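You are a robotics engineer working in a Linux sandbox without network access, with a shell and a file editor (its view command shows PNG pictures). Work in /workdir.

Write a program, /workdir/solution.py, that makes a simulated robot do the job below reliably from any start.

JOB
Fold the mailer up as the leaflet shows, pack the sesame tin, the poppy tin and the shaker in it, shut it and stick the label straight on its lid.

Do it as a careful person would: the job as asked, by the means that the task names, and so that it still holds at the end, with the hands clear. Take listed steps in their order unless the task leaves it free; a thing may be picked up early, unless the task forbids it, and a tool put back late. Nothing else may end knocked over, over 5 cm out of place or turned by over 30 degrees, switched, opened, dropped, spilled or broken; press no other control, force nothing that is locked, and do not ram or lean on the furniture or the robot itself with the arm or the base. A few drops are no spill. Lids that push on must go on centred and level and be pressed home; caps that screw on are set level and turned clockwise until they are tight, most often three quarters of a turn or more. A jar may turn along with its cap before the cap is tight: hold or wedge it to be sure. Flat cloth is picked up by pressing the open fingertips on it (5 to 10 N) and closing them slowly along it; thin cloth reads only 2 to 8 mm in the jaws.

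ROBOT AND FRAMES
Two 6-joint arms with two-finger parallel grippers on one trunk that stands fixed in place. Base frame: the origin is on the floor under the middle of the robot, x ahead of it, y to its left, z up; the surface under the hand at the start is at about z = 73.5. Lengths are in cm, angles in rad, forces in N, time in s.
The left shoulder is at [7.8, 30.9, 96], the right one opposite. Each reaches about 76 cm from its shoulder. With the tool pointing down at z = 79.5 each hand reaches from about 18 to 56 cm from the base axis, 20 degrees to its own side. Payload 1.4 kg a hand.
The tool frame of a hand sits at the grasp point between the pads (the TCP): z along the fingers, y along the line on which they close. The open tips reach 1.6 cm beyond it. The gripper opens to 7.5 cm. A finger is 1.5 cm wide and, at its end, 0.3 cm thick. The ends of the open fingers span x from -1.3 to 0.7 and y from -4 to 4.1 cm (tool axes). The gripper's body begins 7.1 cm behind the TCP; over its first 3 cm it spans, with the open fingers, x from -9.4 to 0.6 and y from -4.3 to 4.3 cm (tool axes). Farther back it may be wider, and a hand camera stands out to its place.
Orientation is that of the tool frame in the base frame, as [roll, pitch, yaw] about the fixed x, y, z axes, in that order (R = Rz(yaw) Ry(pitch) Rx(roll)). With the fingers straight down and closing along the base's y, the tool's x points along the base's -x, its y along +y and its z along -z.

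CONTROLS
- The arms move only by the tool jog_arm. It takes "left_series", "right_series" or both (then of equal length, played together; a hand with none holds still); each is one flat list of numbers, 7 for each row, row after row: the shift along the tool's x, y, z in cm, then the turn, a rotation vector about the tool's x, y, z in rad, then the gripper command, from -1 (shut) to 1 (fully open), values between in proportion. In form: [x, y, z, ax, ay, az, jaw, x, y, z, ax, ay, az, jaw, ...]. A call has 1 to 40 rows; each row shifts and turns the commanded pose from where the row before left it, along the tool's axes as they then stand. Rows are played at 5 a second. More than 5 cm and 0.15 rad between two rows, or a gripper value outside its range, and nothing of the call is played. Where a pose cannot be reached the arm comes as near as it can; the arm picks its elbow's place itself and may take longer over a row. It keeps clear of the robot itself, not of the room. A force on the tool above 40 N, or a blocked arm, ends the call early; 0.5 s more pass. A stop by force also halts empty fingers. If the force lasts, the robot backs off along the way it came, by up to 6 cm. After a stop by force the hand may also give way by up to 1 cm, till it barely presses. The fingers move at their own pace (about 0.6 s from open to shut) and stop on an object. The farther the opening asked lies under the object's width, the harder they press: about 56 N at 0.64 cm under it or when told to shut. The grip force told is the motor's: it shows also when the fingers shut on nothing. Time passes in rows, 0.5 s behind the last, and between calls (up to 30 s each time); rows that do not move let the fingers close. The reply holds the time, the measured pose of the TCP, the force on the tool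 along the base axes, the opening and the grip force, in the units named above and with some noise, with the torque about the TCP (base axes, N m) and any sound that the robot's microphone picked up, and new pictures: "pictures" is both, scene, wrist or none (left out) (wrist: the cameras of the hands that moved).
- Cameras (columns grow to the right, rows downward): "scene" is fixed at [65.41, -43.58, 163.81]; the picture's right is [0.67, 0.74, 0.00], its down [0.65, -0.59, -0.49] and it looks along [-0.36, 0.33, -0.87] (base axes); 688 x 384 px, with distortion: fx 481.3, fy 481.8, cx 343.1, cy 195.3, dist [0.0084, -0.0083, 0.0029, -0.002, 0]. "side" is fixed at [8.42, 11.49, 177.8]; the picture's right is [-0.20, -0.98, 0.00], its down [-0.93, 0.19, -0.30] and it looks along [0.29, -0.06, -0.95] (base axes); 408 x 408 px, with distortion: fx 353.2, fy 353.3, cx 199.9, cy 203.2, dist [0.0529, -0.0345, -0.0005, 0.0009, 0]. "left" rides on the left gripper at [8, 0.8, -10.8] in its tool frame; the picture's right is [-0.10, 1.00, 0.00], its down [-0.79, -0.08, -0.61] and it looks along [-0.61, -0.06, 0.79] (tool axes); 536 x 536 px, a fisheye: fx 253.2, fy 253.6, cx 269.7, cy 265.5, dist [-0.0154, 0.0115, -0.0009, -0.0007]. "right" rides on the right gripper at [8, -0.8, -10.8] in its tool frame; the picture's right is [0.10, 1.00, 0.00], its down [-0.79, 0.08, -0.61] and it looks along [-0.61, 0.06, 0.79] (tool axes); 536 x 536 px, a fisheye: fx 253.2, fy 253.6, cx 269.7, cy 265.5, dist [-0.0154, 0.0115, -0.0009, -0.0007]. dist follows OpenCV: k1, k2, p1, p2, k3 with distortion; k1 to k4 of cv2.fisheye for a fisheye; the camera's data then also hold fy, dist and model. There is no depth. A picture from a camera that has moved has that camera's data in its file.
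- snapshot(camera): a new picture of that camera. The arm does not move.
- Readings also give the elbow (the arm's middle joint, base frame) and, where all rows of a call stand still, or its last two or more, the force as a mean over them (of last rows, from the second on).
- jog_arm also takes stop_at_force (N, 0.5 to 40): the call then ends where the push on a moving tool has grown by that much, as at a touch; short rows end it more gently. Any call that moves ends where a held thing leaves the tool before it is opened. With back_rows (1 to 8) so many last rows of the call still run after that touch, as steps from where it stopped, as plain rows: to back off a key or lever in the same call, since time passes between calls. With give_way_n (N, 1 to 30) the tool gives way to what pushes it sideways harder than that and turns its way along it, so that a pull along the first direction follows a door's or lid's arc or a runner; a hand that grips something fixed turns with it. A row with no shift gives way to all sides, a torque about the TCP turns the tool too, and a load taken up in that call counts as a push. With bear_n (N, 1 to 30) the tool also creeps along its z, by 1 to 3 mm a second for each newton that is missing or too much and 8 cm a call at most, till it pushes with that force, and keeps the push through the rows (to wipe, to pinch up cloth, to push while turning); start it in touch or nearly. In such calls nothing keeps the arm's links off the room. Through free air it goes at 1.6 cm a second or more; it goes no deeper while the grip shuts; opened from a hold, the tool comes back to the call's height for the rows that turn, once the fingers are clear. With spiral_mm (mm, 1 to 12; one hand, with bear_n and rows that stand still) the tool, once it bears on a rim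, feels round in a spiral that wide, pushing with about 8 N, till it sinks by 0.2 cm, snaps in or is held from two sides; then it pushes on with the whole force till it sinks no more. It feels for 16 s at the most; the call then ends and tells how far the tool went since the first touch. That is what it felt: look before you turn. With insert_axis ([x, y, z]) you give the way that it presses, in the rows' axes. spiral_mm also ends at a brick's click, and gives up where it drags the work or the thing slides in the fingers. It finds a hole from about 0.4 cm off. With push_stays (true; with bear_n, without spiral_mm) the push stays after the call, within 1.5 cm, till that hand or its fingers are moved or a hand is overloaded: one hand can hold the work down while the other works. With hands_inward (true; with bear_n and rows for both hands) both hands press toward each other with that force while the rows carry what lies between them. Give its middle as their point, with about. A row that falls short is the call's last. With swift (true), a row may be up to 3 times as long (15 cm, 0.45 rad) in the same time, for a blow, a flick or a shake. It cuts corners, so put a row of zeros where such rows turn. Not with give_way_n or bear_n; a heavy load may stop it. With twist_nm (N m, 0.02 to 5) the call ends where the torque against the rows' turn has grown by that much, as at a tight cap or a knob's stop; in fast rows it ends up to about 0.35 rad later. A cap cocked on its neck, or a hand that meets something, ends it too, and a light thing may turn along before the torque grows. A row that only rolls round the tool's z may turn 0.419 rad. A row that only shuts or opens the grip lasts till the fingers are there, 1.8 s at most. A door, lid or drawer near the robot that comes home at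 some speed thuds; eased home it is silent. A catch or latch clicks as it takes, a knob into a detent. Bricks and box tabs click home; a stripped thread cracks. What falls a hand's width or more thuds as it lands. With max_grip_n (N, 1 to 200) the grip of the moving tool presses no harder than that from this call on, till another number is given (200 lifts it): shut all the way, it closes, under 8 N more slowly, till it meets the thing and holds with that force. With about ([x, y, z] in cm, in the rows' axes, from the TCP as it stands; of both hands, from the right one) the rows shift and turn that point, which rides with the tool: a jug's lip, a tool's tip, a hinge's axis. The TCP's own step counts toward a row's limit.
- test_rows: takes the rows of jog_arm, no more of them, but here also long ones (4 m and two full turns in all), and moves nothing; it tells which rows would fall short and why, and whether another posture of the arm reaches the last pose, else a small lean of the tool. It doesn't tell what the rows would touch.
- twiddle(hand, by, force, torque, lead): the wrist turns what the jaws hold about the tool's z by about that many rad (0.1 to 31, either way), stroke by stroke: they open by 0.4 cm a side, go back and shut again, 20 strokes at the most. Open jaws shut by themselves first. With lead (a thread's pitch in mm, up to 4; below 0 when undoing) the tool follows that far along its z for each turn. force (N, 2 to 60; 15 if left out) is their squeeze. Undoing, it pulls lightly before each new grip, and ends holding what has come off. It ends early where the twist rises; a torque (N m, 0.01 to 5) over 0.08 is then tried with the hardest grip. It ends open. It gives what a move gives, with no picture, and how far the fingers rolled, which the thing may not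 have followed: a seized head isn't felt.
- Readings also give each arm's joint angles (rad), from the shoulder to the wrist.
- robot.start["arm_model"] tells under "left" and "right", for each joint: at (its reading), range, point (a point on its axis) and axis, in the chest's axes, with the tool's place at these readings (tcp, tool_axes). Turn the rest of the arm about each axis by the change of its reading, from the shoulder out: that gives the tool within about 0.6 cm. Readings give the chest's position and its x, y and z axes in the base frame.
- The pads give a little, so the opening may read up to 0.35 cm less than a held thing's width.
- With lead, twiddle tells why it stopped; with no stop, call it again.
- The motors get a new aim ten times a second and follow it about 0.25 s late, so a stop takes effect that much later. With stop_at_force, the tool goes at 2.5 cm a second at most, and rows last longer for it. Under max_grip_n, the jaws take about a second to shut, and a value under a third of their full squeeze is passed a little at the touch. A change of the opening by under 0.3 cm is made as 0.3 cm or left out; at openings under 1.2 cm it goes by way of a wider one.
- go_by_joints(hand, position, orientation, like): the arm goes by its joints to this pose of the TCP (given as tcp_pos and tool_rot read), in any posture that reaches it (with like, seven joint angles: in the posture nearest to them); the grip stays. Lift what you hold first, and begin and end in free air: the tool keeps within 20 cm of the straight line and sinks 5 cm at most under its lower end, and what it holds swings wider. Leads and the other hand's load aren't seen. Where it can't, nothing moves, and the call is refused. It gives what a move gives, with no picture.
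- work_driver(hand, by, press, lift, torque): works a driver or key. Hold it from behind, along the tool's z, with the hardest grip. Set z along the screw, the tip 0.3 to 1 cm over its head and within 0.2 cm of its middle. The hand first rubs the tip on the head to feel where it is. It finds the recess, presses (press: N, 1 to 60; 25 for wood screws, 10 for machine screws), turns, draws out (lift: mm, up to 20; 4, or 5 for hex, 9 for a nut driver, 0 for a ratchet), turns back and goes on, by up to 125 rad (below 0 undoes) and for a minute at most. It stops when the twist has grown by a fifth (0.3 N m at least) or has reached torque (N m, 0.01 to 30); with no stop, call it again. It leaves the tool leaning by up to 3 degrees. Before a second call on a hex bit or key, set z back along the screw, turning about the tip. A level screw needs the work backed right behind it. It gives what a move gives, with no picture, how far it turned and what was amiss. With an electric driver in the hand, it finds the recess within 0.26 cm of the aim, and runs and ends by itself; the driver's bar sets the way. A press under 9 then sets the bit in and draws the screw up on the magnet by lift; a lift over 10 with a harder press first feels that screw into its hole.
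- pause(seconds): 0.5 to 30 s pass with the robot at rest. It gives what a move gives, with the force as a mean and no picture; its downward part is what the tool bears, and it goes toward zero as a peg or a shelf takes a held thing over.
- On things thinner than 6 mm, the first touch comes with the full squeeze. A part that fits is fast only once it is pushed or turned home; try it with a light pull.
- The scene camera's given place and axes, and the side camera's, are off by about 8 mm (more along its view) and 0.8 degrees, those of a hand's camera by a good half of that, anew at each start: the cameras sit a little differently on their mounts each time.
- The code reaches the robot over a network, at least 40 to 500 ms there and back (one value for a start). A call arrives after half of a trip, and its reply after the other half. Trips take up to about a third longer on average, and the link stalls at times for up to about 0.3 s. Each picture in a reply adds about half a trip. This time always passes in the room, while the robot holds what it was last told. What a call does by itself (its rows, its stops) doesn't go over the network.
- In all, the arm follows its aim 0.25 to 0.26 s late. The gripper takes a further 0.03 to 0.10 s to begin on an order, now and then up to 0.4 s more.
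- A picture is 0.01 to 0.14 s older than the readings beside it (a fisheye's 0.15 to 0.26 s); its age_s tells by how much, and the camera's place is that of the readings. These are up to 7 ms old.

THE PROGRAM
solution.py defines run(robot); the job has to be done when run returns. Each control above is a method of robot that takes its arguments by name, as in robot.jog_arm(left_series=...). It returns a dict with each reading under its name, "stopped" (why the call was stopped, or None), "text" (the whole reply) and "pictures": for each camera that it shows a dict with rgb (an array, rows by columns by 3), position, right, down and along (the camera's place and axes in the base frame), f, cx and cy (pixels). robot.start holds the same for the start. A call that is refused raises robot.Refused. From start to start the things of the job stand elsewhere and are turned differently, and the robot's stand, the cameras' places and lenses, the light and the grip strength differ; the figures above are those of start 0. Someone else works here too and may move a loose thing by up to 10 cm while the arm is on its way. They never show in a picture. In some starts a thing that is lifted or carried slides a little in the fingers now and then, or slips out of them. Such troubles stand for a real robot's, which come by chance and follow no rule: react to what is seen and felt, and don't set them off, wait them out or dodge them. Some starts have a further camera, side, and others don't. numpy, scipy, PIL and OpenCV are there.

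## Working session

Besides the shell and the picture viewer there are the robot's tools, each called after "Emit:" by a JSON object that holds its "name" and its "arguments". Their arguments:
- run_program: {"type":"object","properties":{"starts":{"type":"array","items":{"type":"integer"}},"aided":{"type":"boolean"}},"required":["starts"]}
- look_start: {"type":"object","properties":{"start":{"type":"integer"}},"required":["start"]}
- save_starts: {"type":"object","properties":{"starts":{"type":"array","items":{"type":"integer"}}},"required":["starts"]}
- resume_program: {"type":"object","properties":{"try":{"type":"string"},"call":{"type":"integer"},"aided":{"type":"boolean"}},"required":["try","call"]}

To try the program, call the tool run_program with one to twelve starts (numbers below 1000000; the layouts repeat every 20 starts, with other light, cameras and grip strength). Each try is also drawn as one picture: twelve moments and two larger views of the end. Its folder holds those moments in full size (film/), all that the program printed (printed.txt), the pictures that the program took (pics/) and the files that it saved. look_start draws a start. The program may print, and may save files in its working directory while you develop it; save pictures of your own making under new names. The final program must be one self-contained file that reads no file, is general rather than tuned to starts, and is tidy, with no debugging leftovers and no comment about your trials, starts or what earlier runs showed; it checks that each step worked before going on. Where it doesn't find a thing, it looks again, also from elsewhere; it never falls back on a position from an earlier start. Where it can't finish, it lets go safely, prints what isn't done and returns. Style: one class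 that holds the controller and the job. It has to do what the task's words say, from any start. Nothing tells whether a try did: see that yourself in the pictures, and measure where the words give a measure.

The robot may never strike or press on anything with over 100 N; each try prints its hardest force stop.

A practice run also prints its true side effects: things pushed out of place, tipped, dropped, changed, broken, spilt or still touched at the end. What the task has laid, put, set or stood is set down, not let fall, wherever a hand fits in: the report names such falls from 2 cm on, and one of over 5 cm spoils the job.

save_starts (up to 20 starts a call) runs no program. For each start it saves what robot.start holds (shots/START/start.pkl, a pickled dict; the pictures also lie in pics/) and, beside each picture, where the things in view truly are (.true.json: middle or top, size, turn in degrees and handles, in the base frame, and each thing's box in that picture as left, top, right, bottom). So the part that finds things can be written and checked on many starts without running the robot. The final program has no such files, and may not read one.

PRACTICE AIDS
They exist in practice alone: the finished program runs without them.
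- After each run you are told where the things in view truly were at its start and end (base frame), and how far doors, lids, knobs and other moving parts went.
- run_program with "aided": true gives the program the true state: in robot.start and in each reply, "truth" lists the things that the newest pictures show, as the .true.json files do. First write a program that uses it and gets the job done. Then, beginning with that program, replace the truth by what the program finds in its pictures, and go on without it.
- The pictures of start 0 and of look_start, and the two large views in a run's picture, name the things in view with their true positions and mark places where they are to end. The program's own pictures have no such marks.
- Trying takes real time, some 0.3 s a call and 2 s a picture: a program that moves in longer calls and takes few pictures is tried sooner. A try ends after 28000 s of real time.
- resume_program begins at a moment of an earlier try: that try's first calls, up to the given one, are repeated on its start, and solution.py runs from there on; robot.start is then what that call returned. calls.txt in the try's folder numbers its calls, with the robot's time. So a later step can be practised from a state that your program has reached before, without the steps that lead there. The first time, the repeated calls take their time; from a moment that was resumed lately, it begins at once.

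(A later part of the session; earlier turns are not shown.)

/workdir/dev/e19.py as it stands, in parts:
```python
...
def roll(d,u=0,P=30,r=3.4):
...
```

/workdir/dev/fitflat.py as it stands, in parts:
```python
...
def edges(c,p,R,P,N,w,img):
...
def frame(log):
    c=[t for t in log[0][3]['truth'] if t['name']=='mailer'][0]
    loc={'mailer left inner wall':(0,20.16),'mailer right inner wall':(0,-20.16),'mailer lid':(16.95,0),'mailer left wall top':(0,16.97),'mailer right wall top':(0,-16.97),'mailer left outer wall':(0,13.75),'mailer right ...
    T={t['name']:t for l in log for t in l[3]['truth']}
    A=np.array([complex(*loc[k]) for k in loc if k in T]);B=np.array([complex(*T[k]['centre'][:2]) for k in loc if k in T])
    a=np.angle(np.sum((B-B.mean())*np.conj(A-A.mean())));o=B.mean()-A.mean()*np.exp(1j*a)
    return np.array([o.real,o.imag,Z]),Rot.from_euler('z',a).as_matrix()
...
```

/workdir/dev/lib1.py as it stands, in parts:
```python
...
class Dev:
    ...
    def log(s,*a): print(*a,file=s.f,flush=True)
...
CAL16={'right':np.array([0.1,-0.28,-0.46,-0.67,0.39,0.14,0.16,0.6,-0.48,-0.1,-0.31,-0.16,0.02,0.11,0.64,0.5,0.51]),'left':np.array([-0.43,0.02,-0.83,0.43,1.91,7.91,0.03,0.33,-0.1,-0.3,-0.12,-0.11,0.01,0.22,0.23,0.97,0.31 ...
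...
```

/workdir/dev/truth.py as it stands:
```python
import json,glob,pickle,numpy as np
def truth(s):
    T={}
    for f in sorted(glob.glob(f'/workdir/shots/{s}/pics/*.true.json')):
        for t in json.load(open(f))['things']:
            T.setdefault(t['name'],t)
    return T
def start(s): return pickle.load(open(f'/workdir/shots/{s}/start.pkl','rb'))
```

View /workdir/dev/v.png

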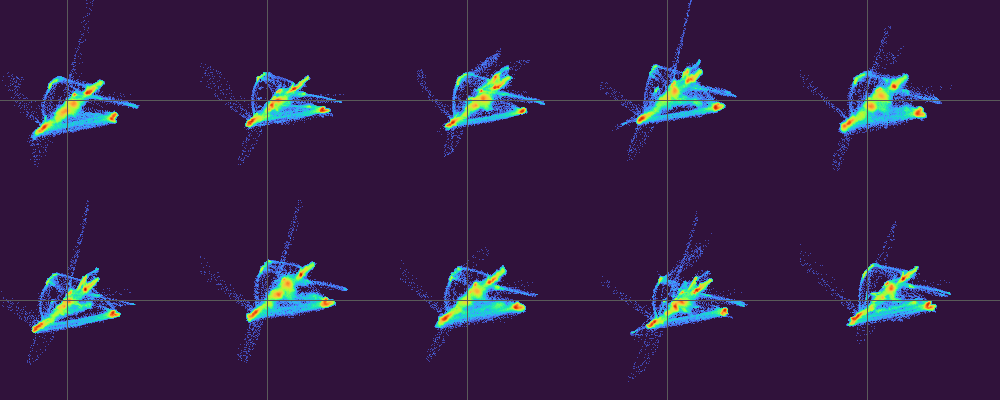

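```bash
mkdir -p /workdir/dev/src; cd /workdir/dev/src
cat > a_geometry.py <<'E'
"""Fold a mailer, pack two tins and a shaker in it, shut it and label it.

Lengths are in cm, forces in N and angles in degrees, except for joint angles (rad).
Moves are written in the mailer's frame: the origin is on the table under the middle of its
base, u points from the front wall to the back wall, v to the left and z up.
"""
import re
from types import SimpleNamespace

import cv2
import numpy as np
from scipy.optimize import least_squares
from scipy.spatial.transform import Rotation

X, Y, Z = np.eye(3)
LEFT, RIGHT = 1, -1
HANDS = (LEFT, RIGHT)
NAME = {LEFT: "left", RIGHT: "right"}
TABLE = 73.5


# ---------------------------------------------------------------- rigid motions

def sin(angle):
    return np.sin(np.radians(angle))


def cos(angle):
    return np.cos(np.radians(angle))


def bearing(vector):
    return np.degrees(np.arctan2(vector[1], vector[0]))


def spin(axis, radians):
    """Rotation matrices about coordinate axis 0, 1 or 2."""
    matrix = np.zeros(np.shape(radians) + (3, 3))
    i, j = (axis + 1) % 3, (axis + 2) % 3
    matrix[..., axis, axis] = 1
    matrix[..., i, i] = matrix[..., j, j] = np.cos(radians)
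    matrix[..., j, i] = np.sin(radians)
    matrix[..., i, j] = -matrix[..., j, i]
    return matrix


def rx(angle):
    return spin(0, np.radians(angle))


def ry(angle):
    return spin(1, np.radians(angle))


def rz(angle):
    return spin(2, np.radians(angle))


def pose(position=(0, 0, 0), rotation=np.eye(3)):
    matrix = np.zeros(np.shape(position)[:-1] + (4, 4))
    matrix[..., :3, :3], matrix[..., :3, 3], matrix[..., 3, 3] = rotation, position, 1
    return matrix


def on_table(x, y, yaw=0):
    return pose([x, y, TABLE], rz(yaw))


def apply(frame, points):
    """Carry many points by one frame, or one point by many frames."""
    return (frame[..., :3, :3] @ np.asarray(points, float)[..., None])[..., 0] + frame[..., :3, 3]


def rotvec(rotation):
    return Rotation.from_matrix(rotation).as_rotvec()


def blend(first, second, share, point=np.zeros(3)):
    """The pose between two others for which `point` travels on a straight line."""
    turn = rotvec(first[:3, :3].T @ second[:3, :3])
    rotation = first[:3, :3] @ Rotation.from_rotvec(share * turn).as_matrix()
    place = (1 - share) * apply(first, point) + share * apply(second, point)
    return pose(place - rotation @ point, rotation)


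def aim(heading=0, pitch=0, lean=0):
    """A tool orientation. All zero: fingers down, jaws across u, camera on the robot's side."""
    return rz(heading) @ rx(lean) @ ry(-pitch) @ np.diag([-1., 1, -1])


# ---------------------------------------------------------------- the arms

TIP = np.array([0, 0, 1.6])
WRIST_TO_TCP = np.array([4.4, 0, 16.63])
FLANGE = np.array([[0, 0, 1.], [0, 1, 0], [-1, 0, 0]])
UPPER_ARM, FOREARM, WRIST_LINK = np.array([0, 0, 26.4]), np.array([24.5, 0, 6]), 7.4
JOINT_RANGE = np.array([[-2.583, -1.535, .035, -1.535, .035, -2.059],
                        [3.019, 2.059, 3.054, 1.535, 3.106, 2.059]])
STIFFNESS = np.array([80, 80, 80, 10, 10, 10.])       # N m per rad of the joint servos
FLEX = np.array([.1, 0, .03, .1, .12, .1])            # unread give, as a share of the servos'
STICTION = np.array([4, 11, 10, 8, 5, 4]) * 1e-3      # lag of a joint behind its command
SAG = np.array([1, -3, 9, -6, 0, 2]) * 1e-3
# What is calibrated in an arm: joint offsets, bending per N m of gravity, camera shift and turn.
ERROR_MEAN = np.r_[np.zeros(6), 0, .02, .16, .4, .7, .4, np.zeros(6)]
ERROR_SPREAD = np.r_[.5, .5, .8, 1, 2, 5, .001, .05, .1, .3, .4, .4, [.5] * 3, [.3] * 3]


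def shoulder(hand):
    return np.array([6, 30 * hand, 96.])


def links(hand, joints):
    """Origins and orientations of the six links of an arm, and the tool's pose."""
    q = np.moveaxis(joints, -1, 0)
    turns = [spin(2, -hand * q[0])]
    for axis, angle in ((1, q[1]), (1, q[2] - np.pi / 2), (1, q[3]),
                        (2, hand * (q[4] - np.pi / 2)), (0, -hand * q[5])):
        turns.append(turns[-1] @ spin(axis, angle))
    origins = [shoulder(hand) + turns[0] @ np.zeros(3)]
    for turn, link in zip(turns, (2 * X, UPPER_ARM, FOREARM, WRIST_LINK * X, np.zeros(3))):
        origins.append(origins[-1] + turn @ link)
    tool = turns[5] @ FLANGE
    return origins, turns, pose(origins[5] + tool @ WRIST_TO_TCP, tool)


def forward(hand, joints):
    return links(hand, joints)[2]


def solve_arm(hand, tool):
    """Joint angles for tool poses, and how far (rad) they stay inside the arm's limits."""
    x, y, z = np.moveaxis(apply(tool, -WRIST_TO_TCP) - shoulder(hand), -1, 0)
    swing = np.arctan2(y, x)
    wrist = spin(2, -swing) @ tool[..., :3, :3] @ FLANGE.T
    pitch = np.arctan2(-wrist[..., 2, 0], wrist[..., 0, 0])
    out, up = np.hypot(x, y) - 2 - WRIST_LINK * np.cos(pitch), z + WRIST_LINK * np.sin(pitch)
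    upper, fore, span = UPPER_ARM[2], np.linalg.norm(FOREARM), np.hypot(out, up)
    bend = np.arccos(np.clip((span ** 2 - upper ** 2 - fore ** 2) / (2 * upper * fore), -1, 1))
    lift = np.arctan2(out, up) - np.arctan2(fore * np.sin(bend), upper + fore * np.cos(bend))
    elbow = bend + np.arctan2(FOREARM[2], FOREARM[0])
    joints = np.stack([-hand * swing, lift, elbow, pitch - lift - elbow + np.pi / 2,
                       hand * np.arcsin(np.clip(wrist[..., 1, 0], -1, 1)) + np.pi / 2,
                       hand * np.arctan2(wrist[..., 1, 2], wrist[..., 1, 1])], -1)
    room = np.minimum(joints - JOINT_RANGE[0], JOINT_RANGE[1] - joints).min(-1)
    return joints, np.minimum(room, (upper + fore - span) / 10)


def torques(hand, origins, turns, point, force):
    """Joint torques (N m) of a force that acts at a point."""
    axes = (-hand * Z, Y, Y, Y, hand * Z, -hand * X)
    return np.stack([np.sum(np.cross(point - origin, force) * (turn @ axis), -1) / 100
                     for origin, turn, axis in zip(origins, turns, axes)], -1)


def gravity(hand, joints):
    """Joint torques of the arm's own weight."""
    at, turns, _ = links(hand, joints)
    masses = ((1.24, (at[1] + at[2]) / 2), (.85, (at[2] + at[3]) / 2),
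              (.46, at[4] + turns[3] @ (3.95 * Z)), (.35, at[4] + turns[4] @ (3.5 * X)),
              (.6, at[4] + turns[5] @ (7.6 * X)))
    return sum(torques(hand, at, turns, centre, -9.81 * mass * Z) * (np.arange(6) <= link)
               for link, (mass, centre) in enumerate(masses, 1))


def joint_error(hand, joints, errors):
    """How far the joints truly stand from their readings."""
    return np.radians(errors[:6] + errors[6:12] * gravity(hand, joints))


def camera_mount(nominal, errors):
    """The camera's true pose in the tool's frame."""
    turn = Rotation.from_rotvec(errors[15:], degrees=True).as_matrix()
    return pose(nominal[:3, 3] + errors[12:15], turn @ nominal[:3, :3])


# ---------------------------------------------------------------- the mailer

CARD = .28                          # thickness
DEPTH, WIDTH = 5.65, 10.83          # half sizes of the base
EAR, WING = 10.48, 9.73             # v of the ears' and the wings' creases
WALL, LID = 5.8, 11.                # lengths of the walls and of the lid
BOX_TOP = WALL + CARD


def draw_blank():
    """The flat blank as {panel: (parent, point on its crease, axis that folds it up, outline)}."""
    def mirrored(half):
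        return half + [(u, -v) for u, v in half[::-1]]

    def strip(inner, outer, half):
        return [(-half, inner), (half, inner), (half, outer), (-half, outer)]

    ear = [(5.9, EAR), (11.2, EAR), (11.15, 13.4), (9.75, 15.8), (6.1, 15.8)]
    panels = {
        "base": (None, (0, 0), Z, mirrored([(-DEPTH, WIDTH), (DEPTH, WIDTH)])),
        "front": ("base", (-DEPTH, 0), Y,
                  mirrored([(-DEPTH, EAR), (-11.4, EAR), (-11.4, 1.1), (-10.5, .5)])),
        "back": ("base", (DEPTH, 0), -Y, mirrored([(DEPTH, EAR), (11.45, EAR)])),
        "lid": ("back", (11.45, 0), -Y, mirrored([(11.45, WING), (22.45, WING)])),
        "flap": ("lid", (22.45, 0), -Y,
                 mirrored([(22.45, 9.32), (26.2, 9.2), (27.4, 8.6), (27.86, 7.4)])),
    }
    for side in HANDS:
        for name, parent, crease, outline in (
                ("front ear", "front", EAR, [(-u, v) for u, v in ear]),
                ("back ear", "back", EAR, ear),
                ("outer", "base", WIDTH, strip(WIDTH, 16.62, 5.8)),
                ("top", ("outer", side), 16.62, strip(16.62, 17.32, 5.4)),
                ("inner", ("top", side), 17.32,
                 [(v, u) for u, v in mirrored([(17.32, 5.35), (23, 5.15), (23, 4.1), (23.3, 3.9),
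                                               (23.3, 2.1), (23, 1.9)])]),
                ("wing", "lid", WING,
                 [(11.7, WING), (13, 12.3), (16.4, 14.7), (20.1, 14.7), (21.75, WING)])):
            panels[name, side] = (parent, (0, side * crease), side * X,
                                  [(u, side * v) for u, v in outline])
    return panels


def sample_outlines(panels, step=.7):
    """Points along all outlines: their place, direction, panel, and whether they are corners."""
    samples = []
    for index, (_, _, _, outline) in enumerate(panels.values()):
        corners = np.c_[outline, np.zeros(len(outline))]
        for start, end in zip(corners, np.roll(corners, -1, 0)):
            length = np.linalg.norm(end - start)
            samples += [(start + share * (end - start), (end - start) / length, index, share == 0)
                        for share in np.linspace(0, 1, int(length / step) + 1, endpoint=False)]
    return map(np.array, zip(*samples))


PANELS = draw_blank()
RIM, RIM_DIRECTION, RIM_PANEL, RIM_CORNER = sample_outlines(PANELS)
RIM_STARTS = np.flatnonzero(np.diff(RIM_PANEL)) + 1
PLACE = ("x", "y", "yaw")
# A mailer's shape is a dict of its pose and the angle of each panel's crease.
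FLAT = dict.fromkeys(PLACE + ("z", "roll", "tilt") + tuple(PANELS)[1:], 0.)


def panel_frames(shape):
    """For each panel, the motion that takes it from the flat blank's mid-plane into the room."""
    frames = {"base": pose([shape["x"], shape["y"], TABLE + CARD / 2 + shape["z"]], rz(shape["yaw"]))
              @ pose(DEPTH * X, ry(shape["tilt"]) @ rx(shape["roll"])) @ pose(-DEPTH * X)}
    for name, (parent, (u, v), axis, _) in PANELS.items():
        if parent:
            turn = cv2.Rodrigues(axis * np.radians(shape[name]))[0]
            frames[name] = frames[parent] @ pose([u, v, 0] - turn @ [u, v, 0], turn)
    return np.array(list(frames.values()))


def rim_points(shape, eye=None):
    """The outline points in the room; with an eye, on the faces that it sees."""
    frames = panel_frames(shape)
    if eye is not None:
        normals = frames[:, :3, 2]
        facing = np.sign(np.sum((eye - frames[:, :3, 3]) * normals, 1, keepdims=True))
        frames[:, :3, 3] += CARD / 2 * facing * normals
    return apply(frames[RIM_PANEL], RIM)


E
cat > b_vision.py <<'E'
# ---------------------------------------------------------------- pictures

def make_view(picture):
    """A picture with its camera and its colours, measured against the blue of the table."""
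    axes = Rotation.from_matrix(np.c_[picture["right"], picture["down"], picture["along"]])
    view = SimpleNamespace(
        pose=pose(picture["position"], axes.as_matrix()), dist=np.array(picture["dist"]),
        focal=np.array([picture["f"], picture["fy"]]), fisheye=picture["model"] == "fisheye",
        centre=np.array([picture["cx"], picture["cy"]]),
        rgb=cv2.GaussianBlur(np.asarray(picture["rgb"], "f4"), (0, 0), .8) + 4)
    red, green, blue = np.moveaxis(np.log(view.rgb), 2, 0)
    magenta, warmth, value = red + blue - 2 * green, red - blue, view.rgb.max(2)
    table = (warmth < -.17) & (abs(magenta) < .12) & (value > 60)
    usual = [np.median(channel[table]) if table.sum() > 2000 else default
             for channel, default in ((magenta, 0), (warmth, -.28), (value, 150))]
    view.magenta, view.warmth, view.light = magenta - usual[0], warmth - usual[1], value / usual[2]
    off_blue = view.warmth - 1.4 * view.magenta
    grey = (off_blue > .15) & (view.magenta < .25) & ((off_blue < .42) | (view.light < .5))
    hidden = cv2.morphologyEx((grey | (view.light < .25)).astype("u1"), cv2.MORPH_OPEN, disc(2))
    # 1 on card, -1 on what lies behind it, 0 where the robot may be in the way.
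    view.card = np.clip((view.magenta - .19) / .12, -1, 1) * (1 - cv2.dilate(hidden, disc(1)))
    return view


def disc(radius):
    return cv2.getStructuringElement(cv2.MORPH_ELLIPSE, (2 * radius + 1,) * 2)


def project(view, points):
    """The pixels at which a camera sees points."""
    x, y, z = np.moveaxis((points - view.pose[:3, 3]) @ view.pose[:3, :3], -1, 0)
    k = view.dist
    if view.fisheye:
        radius = np.hypot(x, y) + 1e-9
        angle = np.minimum(np.arctan2(radius, z), 2)
        gain = angle * np.polyval([*k[3::-1], 1], angle ** 2) / radius
        x, y = x * gain, y * gain
    else:
        x, y = x / z, y / z
        square = x * x + y * y
        gain = np.polyval([k[4], k[1], k[0], 1], square) + 2 * k[2] * y + 2 * k[3] * x
        x, y = x * gain + k[3] * square, y * gain + k[2] * square
    return np.stack([x, y], -1) * view.focal + view.centre


def pick(image, pixels):
    """An image's values on a 2-D array of pixels; zero outside of it."""
    return cv2.remap(np.asarray(image, "f4"), pixels.astype("f4"), None, cv2.INTER_LINEAR)


def silhouette(pixels, size):
    """The mask that the panels cover, given the pixels of their outline points."""
    mask = np.zeros(size, "u1")
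    for outline in np.split(np.rint(pixels * 16).astype("i4"), RIM_STARTS):
        cv2.fillPoly(mask, [outline], 1, shift=4)
    return mask


def search_shape(views, shape, spread, shrink=3):
    """Coarse fit: change the values named in `spread` till the model covers the card best."""
    images = [cv2.resize(view.card, None, fx=1 / shrink, fy=1 / shrink,
                         interpolation=cv2.INTER_AREA) for view in views]

    def score(trial):
        points = rim_points(trial)
        cover = sum(np.vdot(image, silhouette((project(view, points) + .5) / shrink - .5, image.shape))
                    for view, image in zip(views, images))
        return cover - 2 * sum(((trial[key] - shape[key]) / spread[key]) ** 2 for key in spread)

    best, top = shape, score(shape)
    for stride in (2, 1, .5, .25, .12):
        improved = True
        while improved:
            improved = False
            for key in spread:
                for sign in (1, -1):
                    trial = {**best, key: best[key] + sign * stride * spread[key]}
                    value = score(trial)
                    if value > top + 1:
                        best, top, improved = trial, value, True
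                        break
    return best


def match_outline(view, shape, reach):
    """Find the card's edge within `reach` pixels of the model's silhouette.

    Gives the matched outline points, their outward normals in the picture, the offsets along
    these, and how many points could have been matched.
    """
    points = rim_points(shape, view.pose[:3, 3])
    pixels = project(view, points)
    along = np.einsum("nij,nj->ni", panel_frames(shape)[RIM_PANEL, :3, :3], RIM_DIRECTION)
    normals = (project(view, points + .01 * along) - pixels) @ [[0, 1], [-1, 0]]
    normals /= np.linalg.norm(normals, axis=1, keepdims=True) + 1e-12
    cover = pick(silhouette(pixels, view.card.shape),
                 pixels[:, None] + np.array([-4, -2, 2, 4])[:, None] * normals[:, None])
    outward = cover @ [.5, .5, -.5, -.5]
    normals *= np.sign(outward)[:, None]
    steps = np.arange(-reach - 3, reach + 4)
    lines = pick(view.card, pixels[:, None] + steps[:, None] * normals[:, None])
    split = np.argmax((np.cumsum(lines, 1) - .05 * abs(steps))[:, 2:-3], 1) + 2
    near = np.take_along_axis(lines, split[:, None] + np.arange(-2, 4), 1)
    offsets = steps[split] + np.clip(near[:, 2] / (near[:, 2] - near[:, 3] + 1e-6), 0, 1)
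    visible = (abs(outward) > .9) & ~RIM_CORNER
    found = visible & (near[:, :2].mean(1) > .5) & (near[:, 4:].mean(1) < -.5)
    open_to_view = visible & (lines[:, reach:reach + 7] != 0).all(1)
    return np.flatnonzero(found), normals[found], offsets[found], np.sum(open_to_view | found)


def refine_shape(views, shape, spread, expected):
    """Fine fit of the values named in `spread` to the card's edges.

    Gives the shape, the uncertainty of each value, and the number and share of outline points
    that agree with the pictures.
    """
    keys = list(spread)
    prior = np.array([spread[key] ** -2. for key in keys])
    for reach in (16, 12, 8, 6, 4, 4, 3, 3):
        normal = np.diag(prior)
        pull = prior * [expected[key] - shape[key] for key in keys]
        points = rim_points(shape)
        moved = np.array([rim_points({**shape, key: shape[key] + .01}) for key in keys])
        agreeing = total = 0
        for view in views:
            index, normals, offsets, count = match_outline(view, shape, reach)
            slope = np.sum((project(view, moved[:, index]) - project(view, points[index]))
                           * normals, 2) / .01
            weight = .2 / (1 + (offsets / (reach / 3)) ** 2)
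            normal += slope * weight @ slope.T
            pull += slope * weight @ offsets
            agreeing, total = agreeing + len(index), total + count
        change = np.linalg.solve(normal, pull)
        shape = {**shape, **{key: shape[key] + step for key, step in zip(keys, change)}}
    doubt = dict(zip(keys, np.sqrt(np.diag(np.linalg.inv(normal)))))
    return SimpleNamespace(shape=shape, doubt=doubt, points=agreeing, share=agreeing / max(total, 1))


E
cd ..; cat > vt.py <<'E'
"""offline vision helpers"""
import pickle,glob,time,sys
exec(open('/workdir/dev/src/a_geometry.py').read()+open('/workdir/dev/src/b_vision.py').read())
np.set_printoptions(precision=2,suppress=True,linewidth=200)
inv=np.linalg.inv
from lib1 import CAL16
E16={h:np.r_[c[:6],0,c[12:17],c[6:12]] for h,c in((1,CAL16['left']),(-1,CAL16['right']))}
TN={'front':'front wall','back':'back wall','lid':'lid','flap':'tuck flap',**{(k,s):NAME[s]+' '+n for s in HANDS for k,n in(('front ear',)*2,('back ear',)*2,('outer','outer wall'),('top','wall top'),('inner','inner wall'),('wing','lid wing'))}}
SH={k:''.join(w[0] for w in n.split()).upper() for k,n in TN.items()}
def read(r,h): return pose(r[NAME[h]+'_tcp_pos'],Rotation.from_euler('xyz',r[NAME[h]+'_tool_rot']).as_matrix())
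def wview(r,h,E):
    v=make_view(r['pictures'][NAME[h]]);T=read(r,h);q=solve_arm(h,T)[0];v.pose=forward(h,q+joint_error(h,q,E))@camera_mount(inv(T)@v.pose,E);return v
def draw(v,shape,S=400,cls=False):
    im=np.ascontiguousarray(v.rgb.clip(0,255).astype('u1')[...,::-1]) if not cls else cv2.cvtColor((v.card*100+128).astype('u1'),cv2.COLOR_GRAY2BGR)
    px=project(v,rim_points(shape,v.pose[:3,3]));o=np.zeros(2);n=536
    if not v.fisheye: n=260;o=np.clip(px.mean(0).astype(int)-130,0,[688-n,384-n]);im=im[o[1]:o[1]+n,o[0]:o[0]+n]
    im=cv2.resize(im,(S,S),interpolation=cv2.INTER_AREA);f=lambda p:np.rint(((p-o+.5)*S/n-.5)*16).astype('i4')
    cv2.polylines(im,np.split(f(px),RIM_STARTS),True,(0,255,255),1,cv2.LINE_AA,4)
    i,nn,off,_=match_outline(v,shape,3)
    for p in f(px[i]+nn*off[:,None]): cv2.circle(im,tuple(map(int,p)),24,(0,200,0),-1,cv2.LINE_AA,4)
    return im
def sheet(ims,n=3,f='/workdir/dev/v.png'):
    ims=list(ims);n=min(n,len(ims));ims+=[ims[0]*0]*(-len(ims)%n);cv2.imwrite(f,np.vstack([np.hstack(ims[i:i+n]) for i in range(0,len(ims),n)]))
E
cat > v1.py <<'E'
from vt import *
ims=[];rng=np.random.default_rng(0)
for run,n in(('039',67),('046',65),('048',79),('054',98),('056',99),('059',101)):
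    d=glob.glob(f'../runs/{run}*')[0];r=[k for k in pickle.load(open(d+'/keep.pkl','rb')) if k[0]==n][0][2];ang=pickle.load(open(d+'/mem.pkl','rb'))[n]['ang']
    t=[t for t in r['truth'] if t['name']=='mailer'];t=t[0] if t else dict(centre=[44.2,5.8] if n>100 else [41,8],yaw=-58 if n>100 else -90)
    T={**FLAT,**{k:ang.get(s,0) for k,s in SH.items()},'x':t['centre'][0],'y':t['centre'][1],'yaw':t['yaw']+90}
    V=[wview(r,h,E16[h]) for h in HANDS]
    sp={'x':3,'y':3,'yaw':8,**{k:10 for k in('front','back','lid','flap',('wing',1),('wing',-1),('outer',1),('outer',-1))}}
    if n>70: sp={k:v for k,v in sp.items() if k not in('front','back',('outer',1),('outer',-1))}
    S={**T,**{k:T[k]+rng.normal()*s*.7 for k,s in sp.items()}};t0=time.time();C=search_shape(V,S,sp);t1=time.time();F=refine_shape(V,C,sp,S)
    print(run,n,f'{t1-t0:.1f}s {time.time()-t1:.1f}s',F.points,round(F.share,2),*[f"{SH.get(k,k)}={T[k]}{F.shape[k]-T[k]:+.1f}({F.doubt[k]:.1f})" for k in sp]);ims+=[draw(V[0],F.shape,330),draw(V[1],F.shape,330,1)]
sheet(ims,4)
E
python3 v1.py
```

```text
039 67 0.3s 0.1s 217 0.85 x=39.7-0.2(0.0) y=3.6+0.4(0.1) yaw=-1.0-0.5(0.2) FW=88+4.9(1.3) BW=87+7.2(1.9) L=0-12.4(2.8) TF=0+0.9(2.6) LLW=0-2.4(2.3) RLW=0-11.8(3.7) LOW=0-0.7(0.4) ROW=0-1.2(0.2)
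046 65 0.3s 0.1s 292 0.87 x=41.4-0.1(0.1) y=7.4-0.4(0.1) yaw=-1.0-0.6(0.3) FW=88+1.2(2.4) BW=88+2.7(1.8) L=-1-3.2(2.8) TF=0-5.3(3.8) LLW=0-3.0(2.7) RLW=0-2.1(3.0) LOW=90-8.4(1.8) ROW=90+11.7(1.3)
048 79 0.1s 0.1s 175 0.89 x=36.6+0.0(0.0) y=7.5+0.2(0.1) yaw=0.0+0.1(0.2) L=1+1.4(0.9) TF=0-0.5(7.4) LLW=1+3.9(1.6) RLW=1-0.5(1.6)
054 98 0.1s 0.1s 230 0.87 x=42.6-0.0(0.0) y=8.1-0.3(0.1) yaw=21.0-0.1(0.3) L=87-36.0(0.2) TF=51+8.5(2.2) LLW=103+1.5(10.0) RLW=100+2.5(10.0)
056 99 0.1s 0.1s 272 0.92 x=41-0.9(0.0) y=8-1.9(0.1) yaw=0+5.7(0.3) L=91-5.6(0.8) TF=88-3.2(0.8) LLW=103+10.6(10.0) RLW=100+9.4(10.0)
059 101 0.1s 0.1s 268 0.92 x=44.4-0.1(0.0) y=5.9-0.0(0.1) yaw=33.0+0.3(0.2) L=91-6.6(0.6) TF=88-0.5(1.2) LLW=103+12.6(10.0) RLW=100+9.2(10.0)
```

View /workdir/dev/v.png

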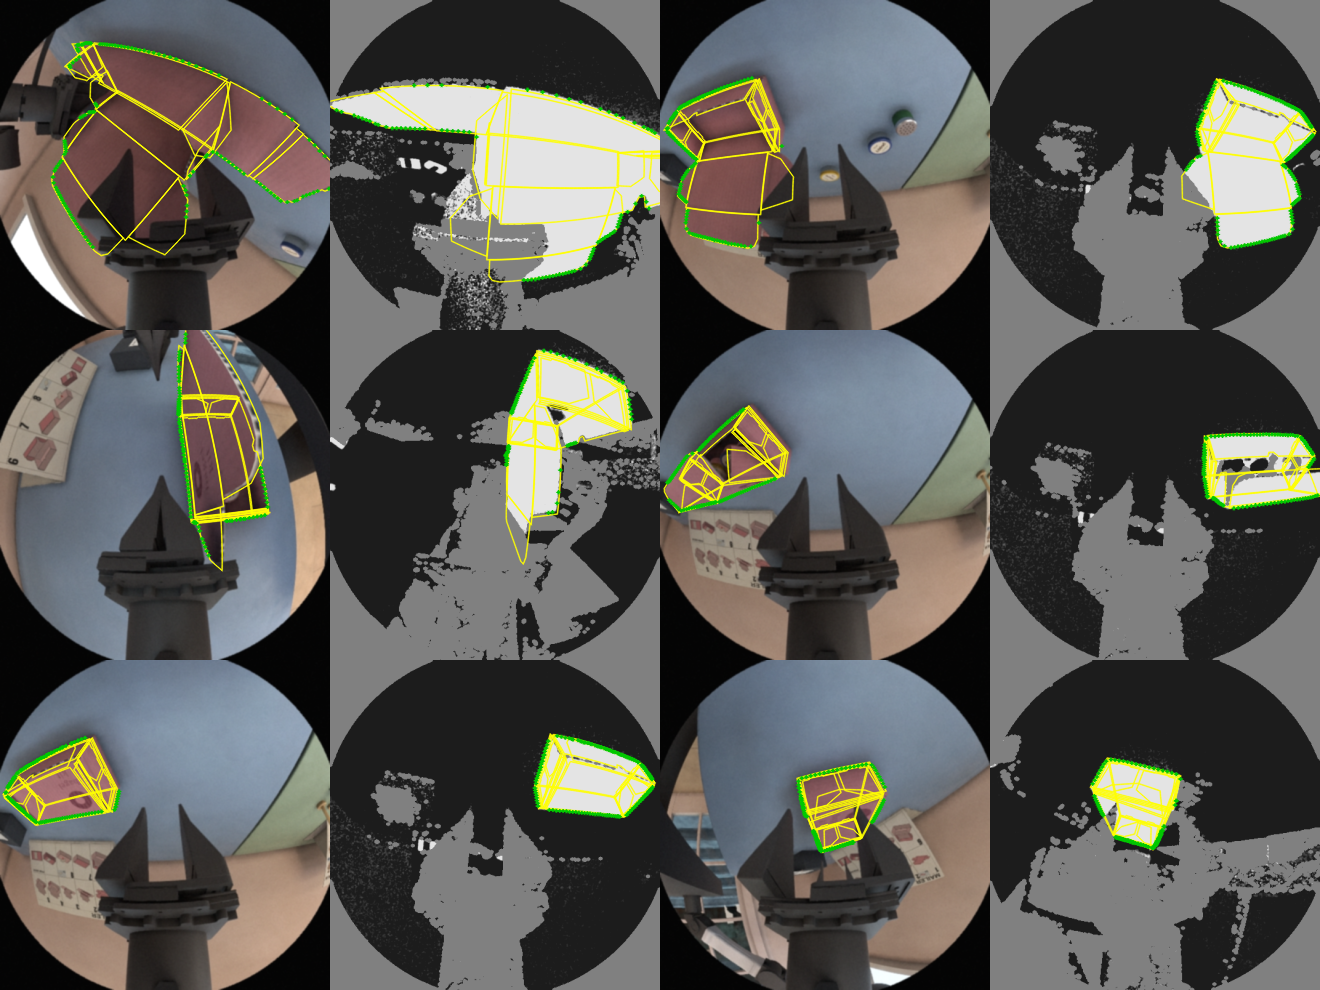

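```bash
cd /workdir/dev
cat > v2.py <<'E'
from vt import *
from truth import *
from lib1 import CAL16
st,log=pickle.load(open('../runs/003_start16/cal.pkl','rb'));T=truth(16)
def top(v,c,half,z,res):
    g=np.arange(-half,half+1e-6,res);P=np.stack(np.broadcast_arrays(c[0]-g[:,None],c[1]-g[None],z),-1);return pick(v.rgb,project(v,P))
ims=[]
for s in (0,1,4,6,9,11,12,17):
    S=start(s);T=truth(s)
    for n,h,cam in(('sesame tin',2.4,'left'),('poppy tin',2.4,'left'),('shaker',3.4,'left'),('label',7.5,'right')):
        v=make_view(S['pictures'][cam]);ims.append(top(v,T[n]['centre'],8,73.5+h,.1).clip(0,255).astype('u1')[...,::-1])
sheet(ims,8)
E
python3 v2.py; python3 - <<'E'
import cv2
a=cv2.imread('/workdir/shots/5/pics/000_scene.png')[0:300,380:688];cv2.imwrite('/workdir/dev/v2.png',cv2.resize(a,None,fx=2.5,fy=2.5,interpolation=cv2.INTER_CUBIC))
E
```

```text
(no output)
```

View /workdir/dev/v.png

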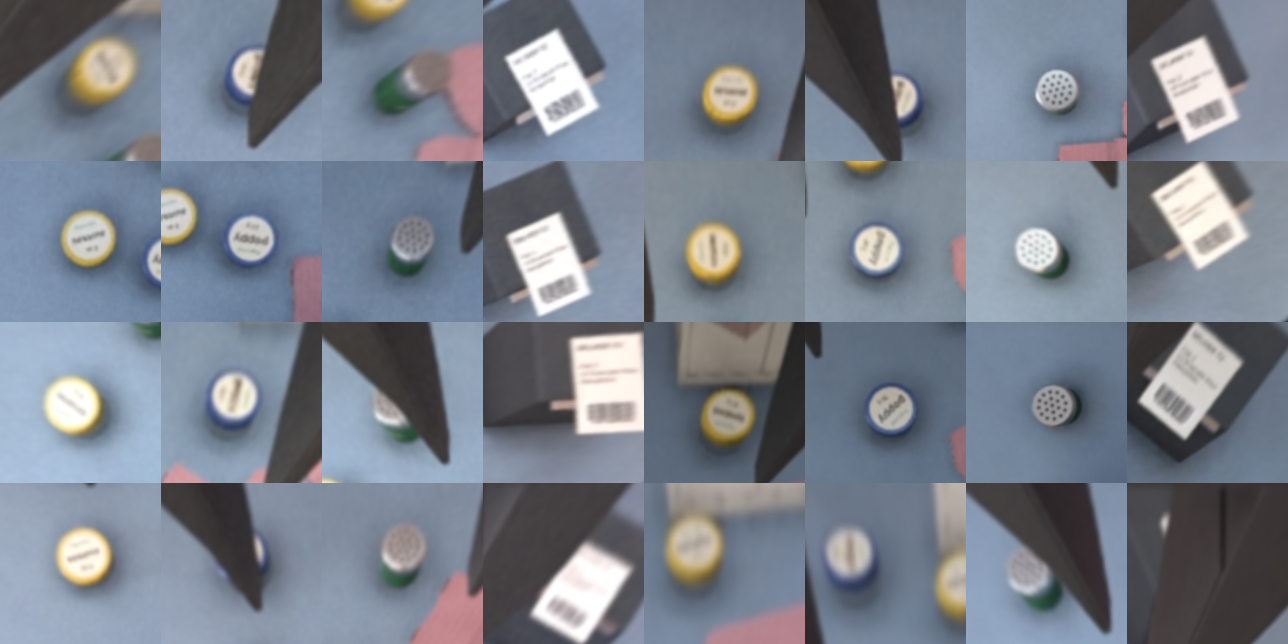

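View /workdir/dev/v2.png

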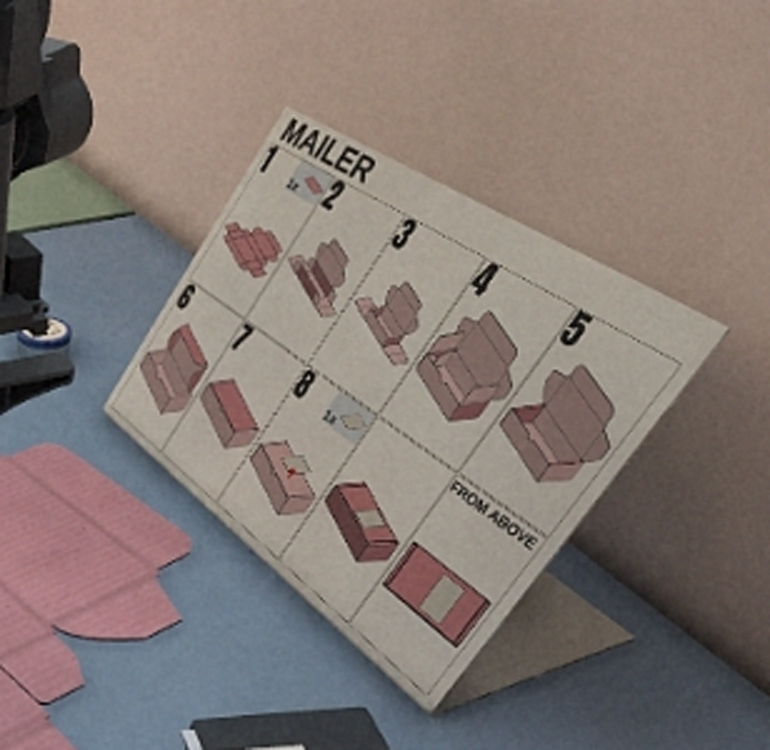

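```bash
cd /workdir/dev; cat > v3.py <<'E'
from vt import *
from truth import *
v=make_view(start(5)['pictures']['scene']);px=np.array([(104,410),(432,710),(730,328),(287,107)])/2.5+[380,0]
def C(x): return apply(on_table(*x[:3]),[(0,x[3]/2,0),(0,-x[3]/2,0),(x[4]*sin(x[5]),-x[3]/2,x[4]*cos(x[5])),(x[4]*sin(x[5]),x[3]/2,x[4]*cos(x[5]))])
r=least_squares(lambda x:(project(v,C(x))-px).ravel(),[65,0,0,40,25,30]);print(r.x,r.fun)
ims=[]
for s in range(20):
    S=start(s);T=truth(s);v=make_view(S['pictures']['side']);P=np.stack(np.broadcast_arrays(np.arange(95,5,-.4)[:,None],np.arange(70,-56,-.4)[None],73.5),-1)
    im=np.ascontiguousarray(pick(v.rgb,project(v,P)).clip(0,255).astype('u1')[...,::-1]);cv2.putText(im,str(s),(5,20),0,.6,(0,255,255),2)
    for x in(20,40,60,80):
        for y in(-40,-20,0,20,40,60): cv2.circle(im,(int((70-y)/.4),int((95-x)/.4)),2 if y else 3,(0,255,0),-1)
    ims.append(im)
sheet(ims,5)
E
python3 v3.py
```

```text
[65.4 -5.7  1.9 42.3 30.2 30.8] [-0.1 -0.4  0.1  0.4 -0.2 -0.4  0.1  0.5]
```

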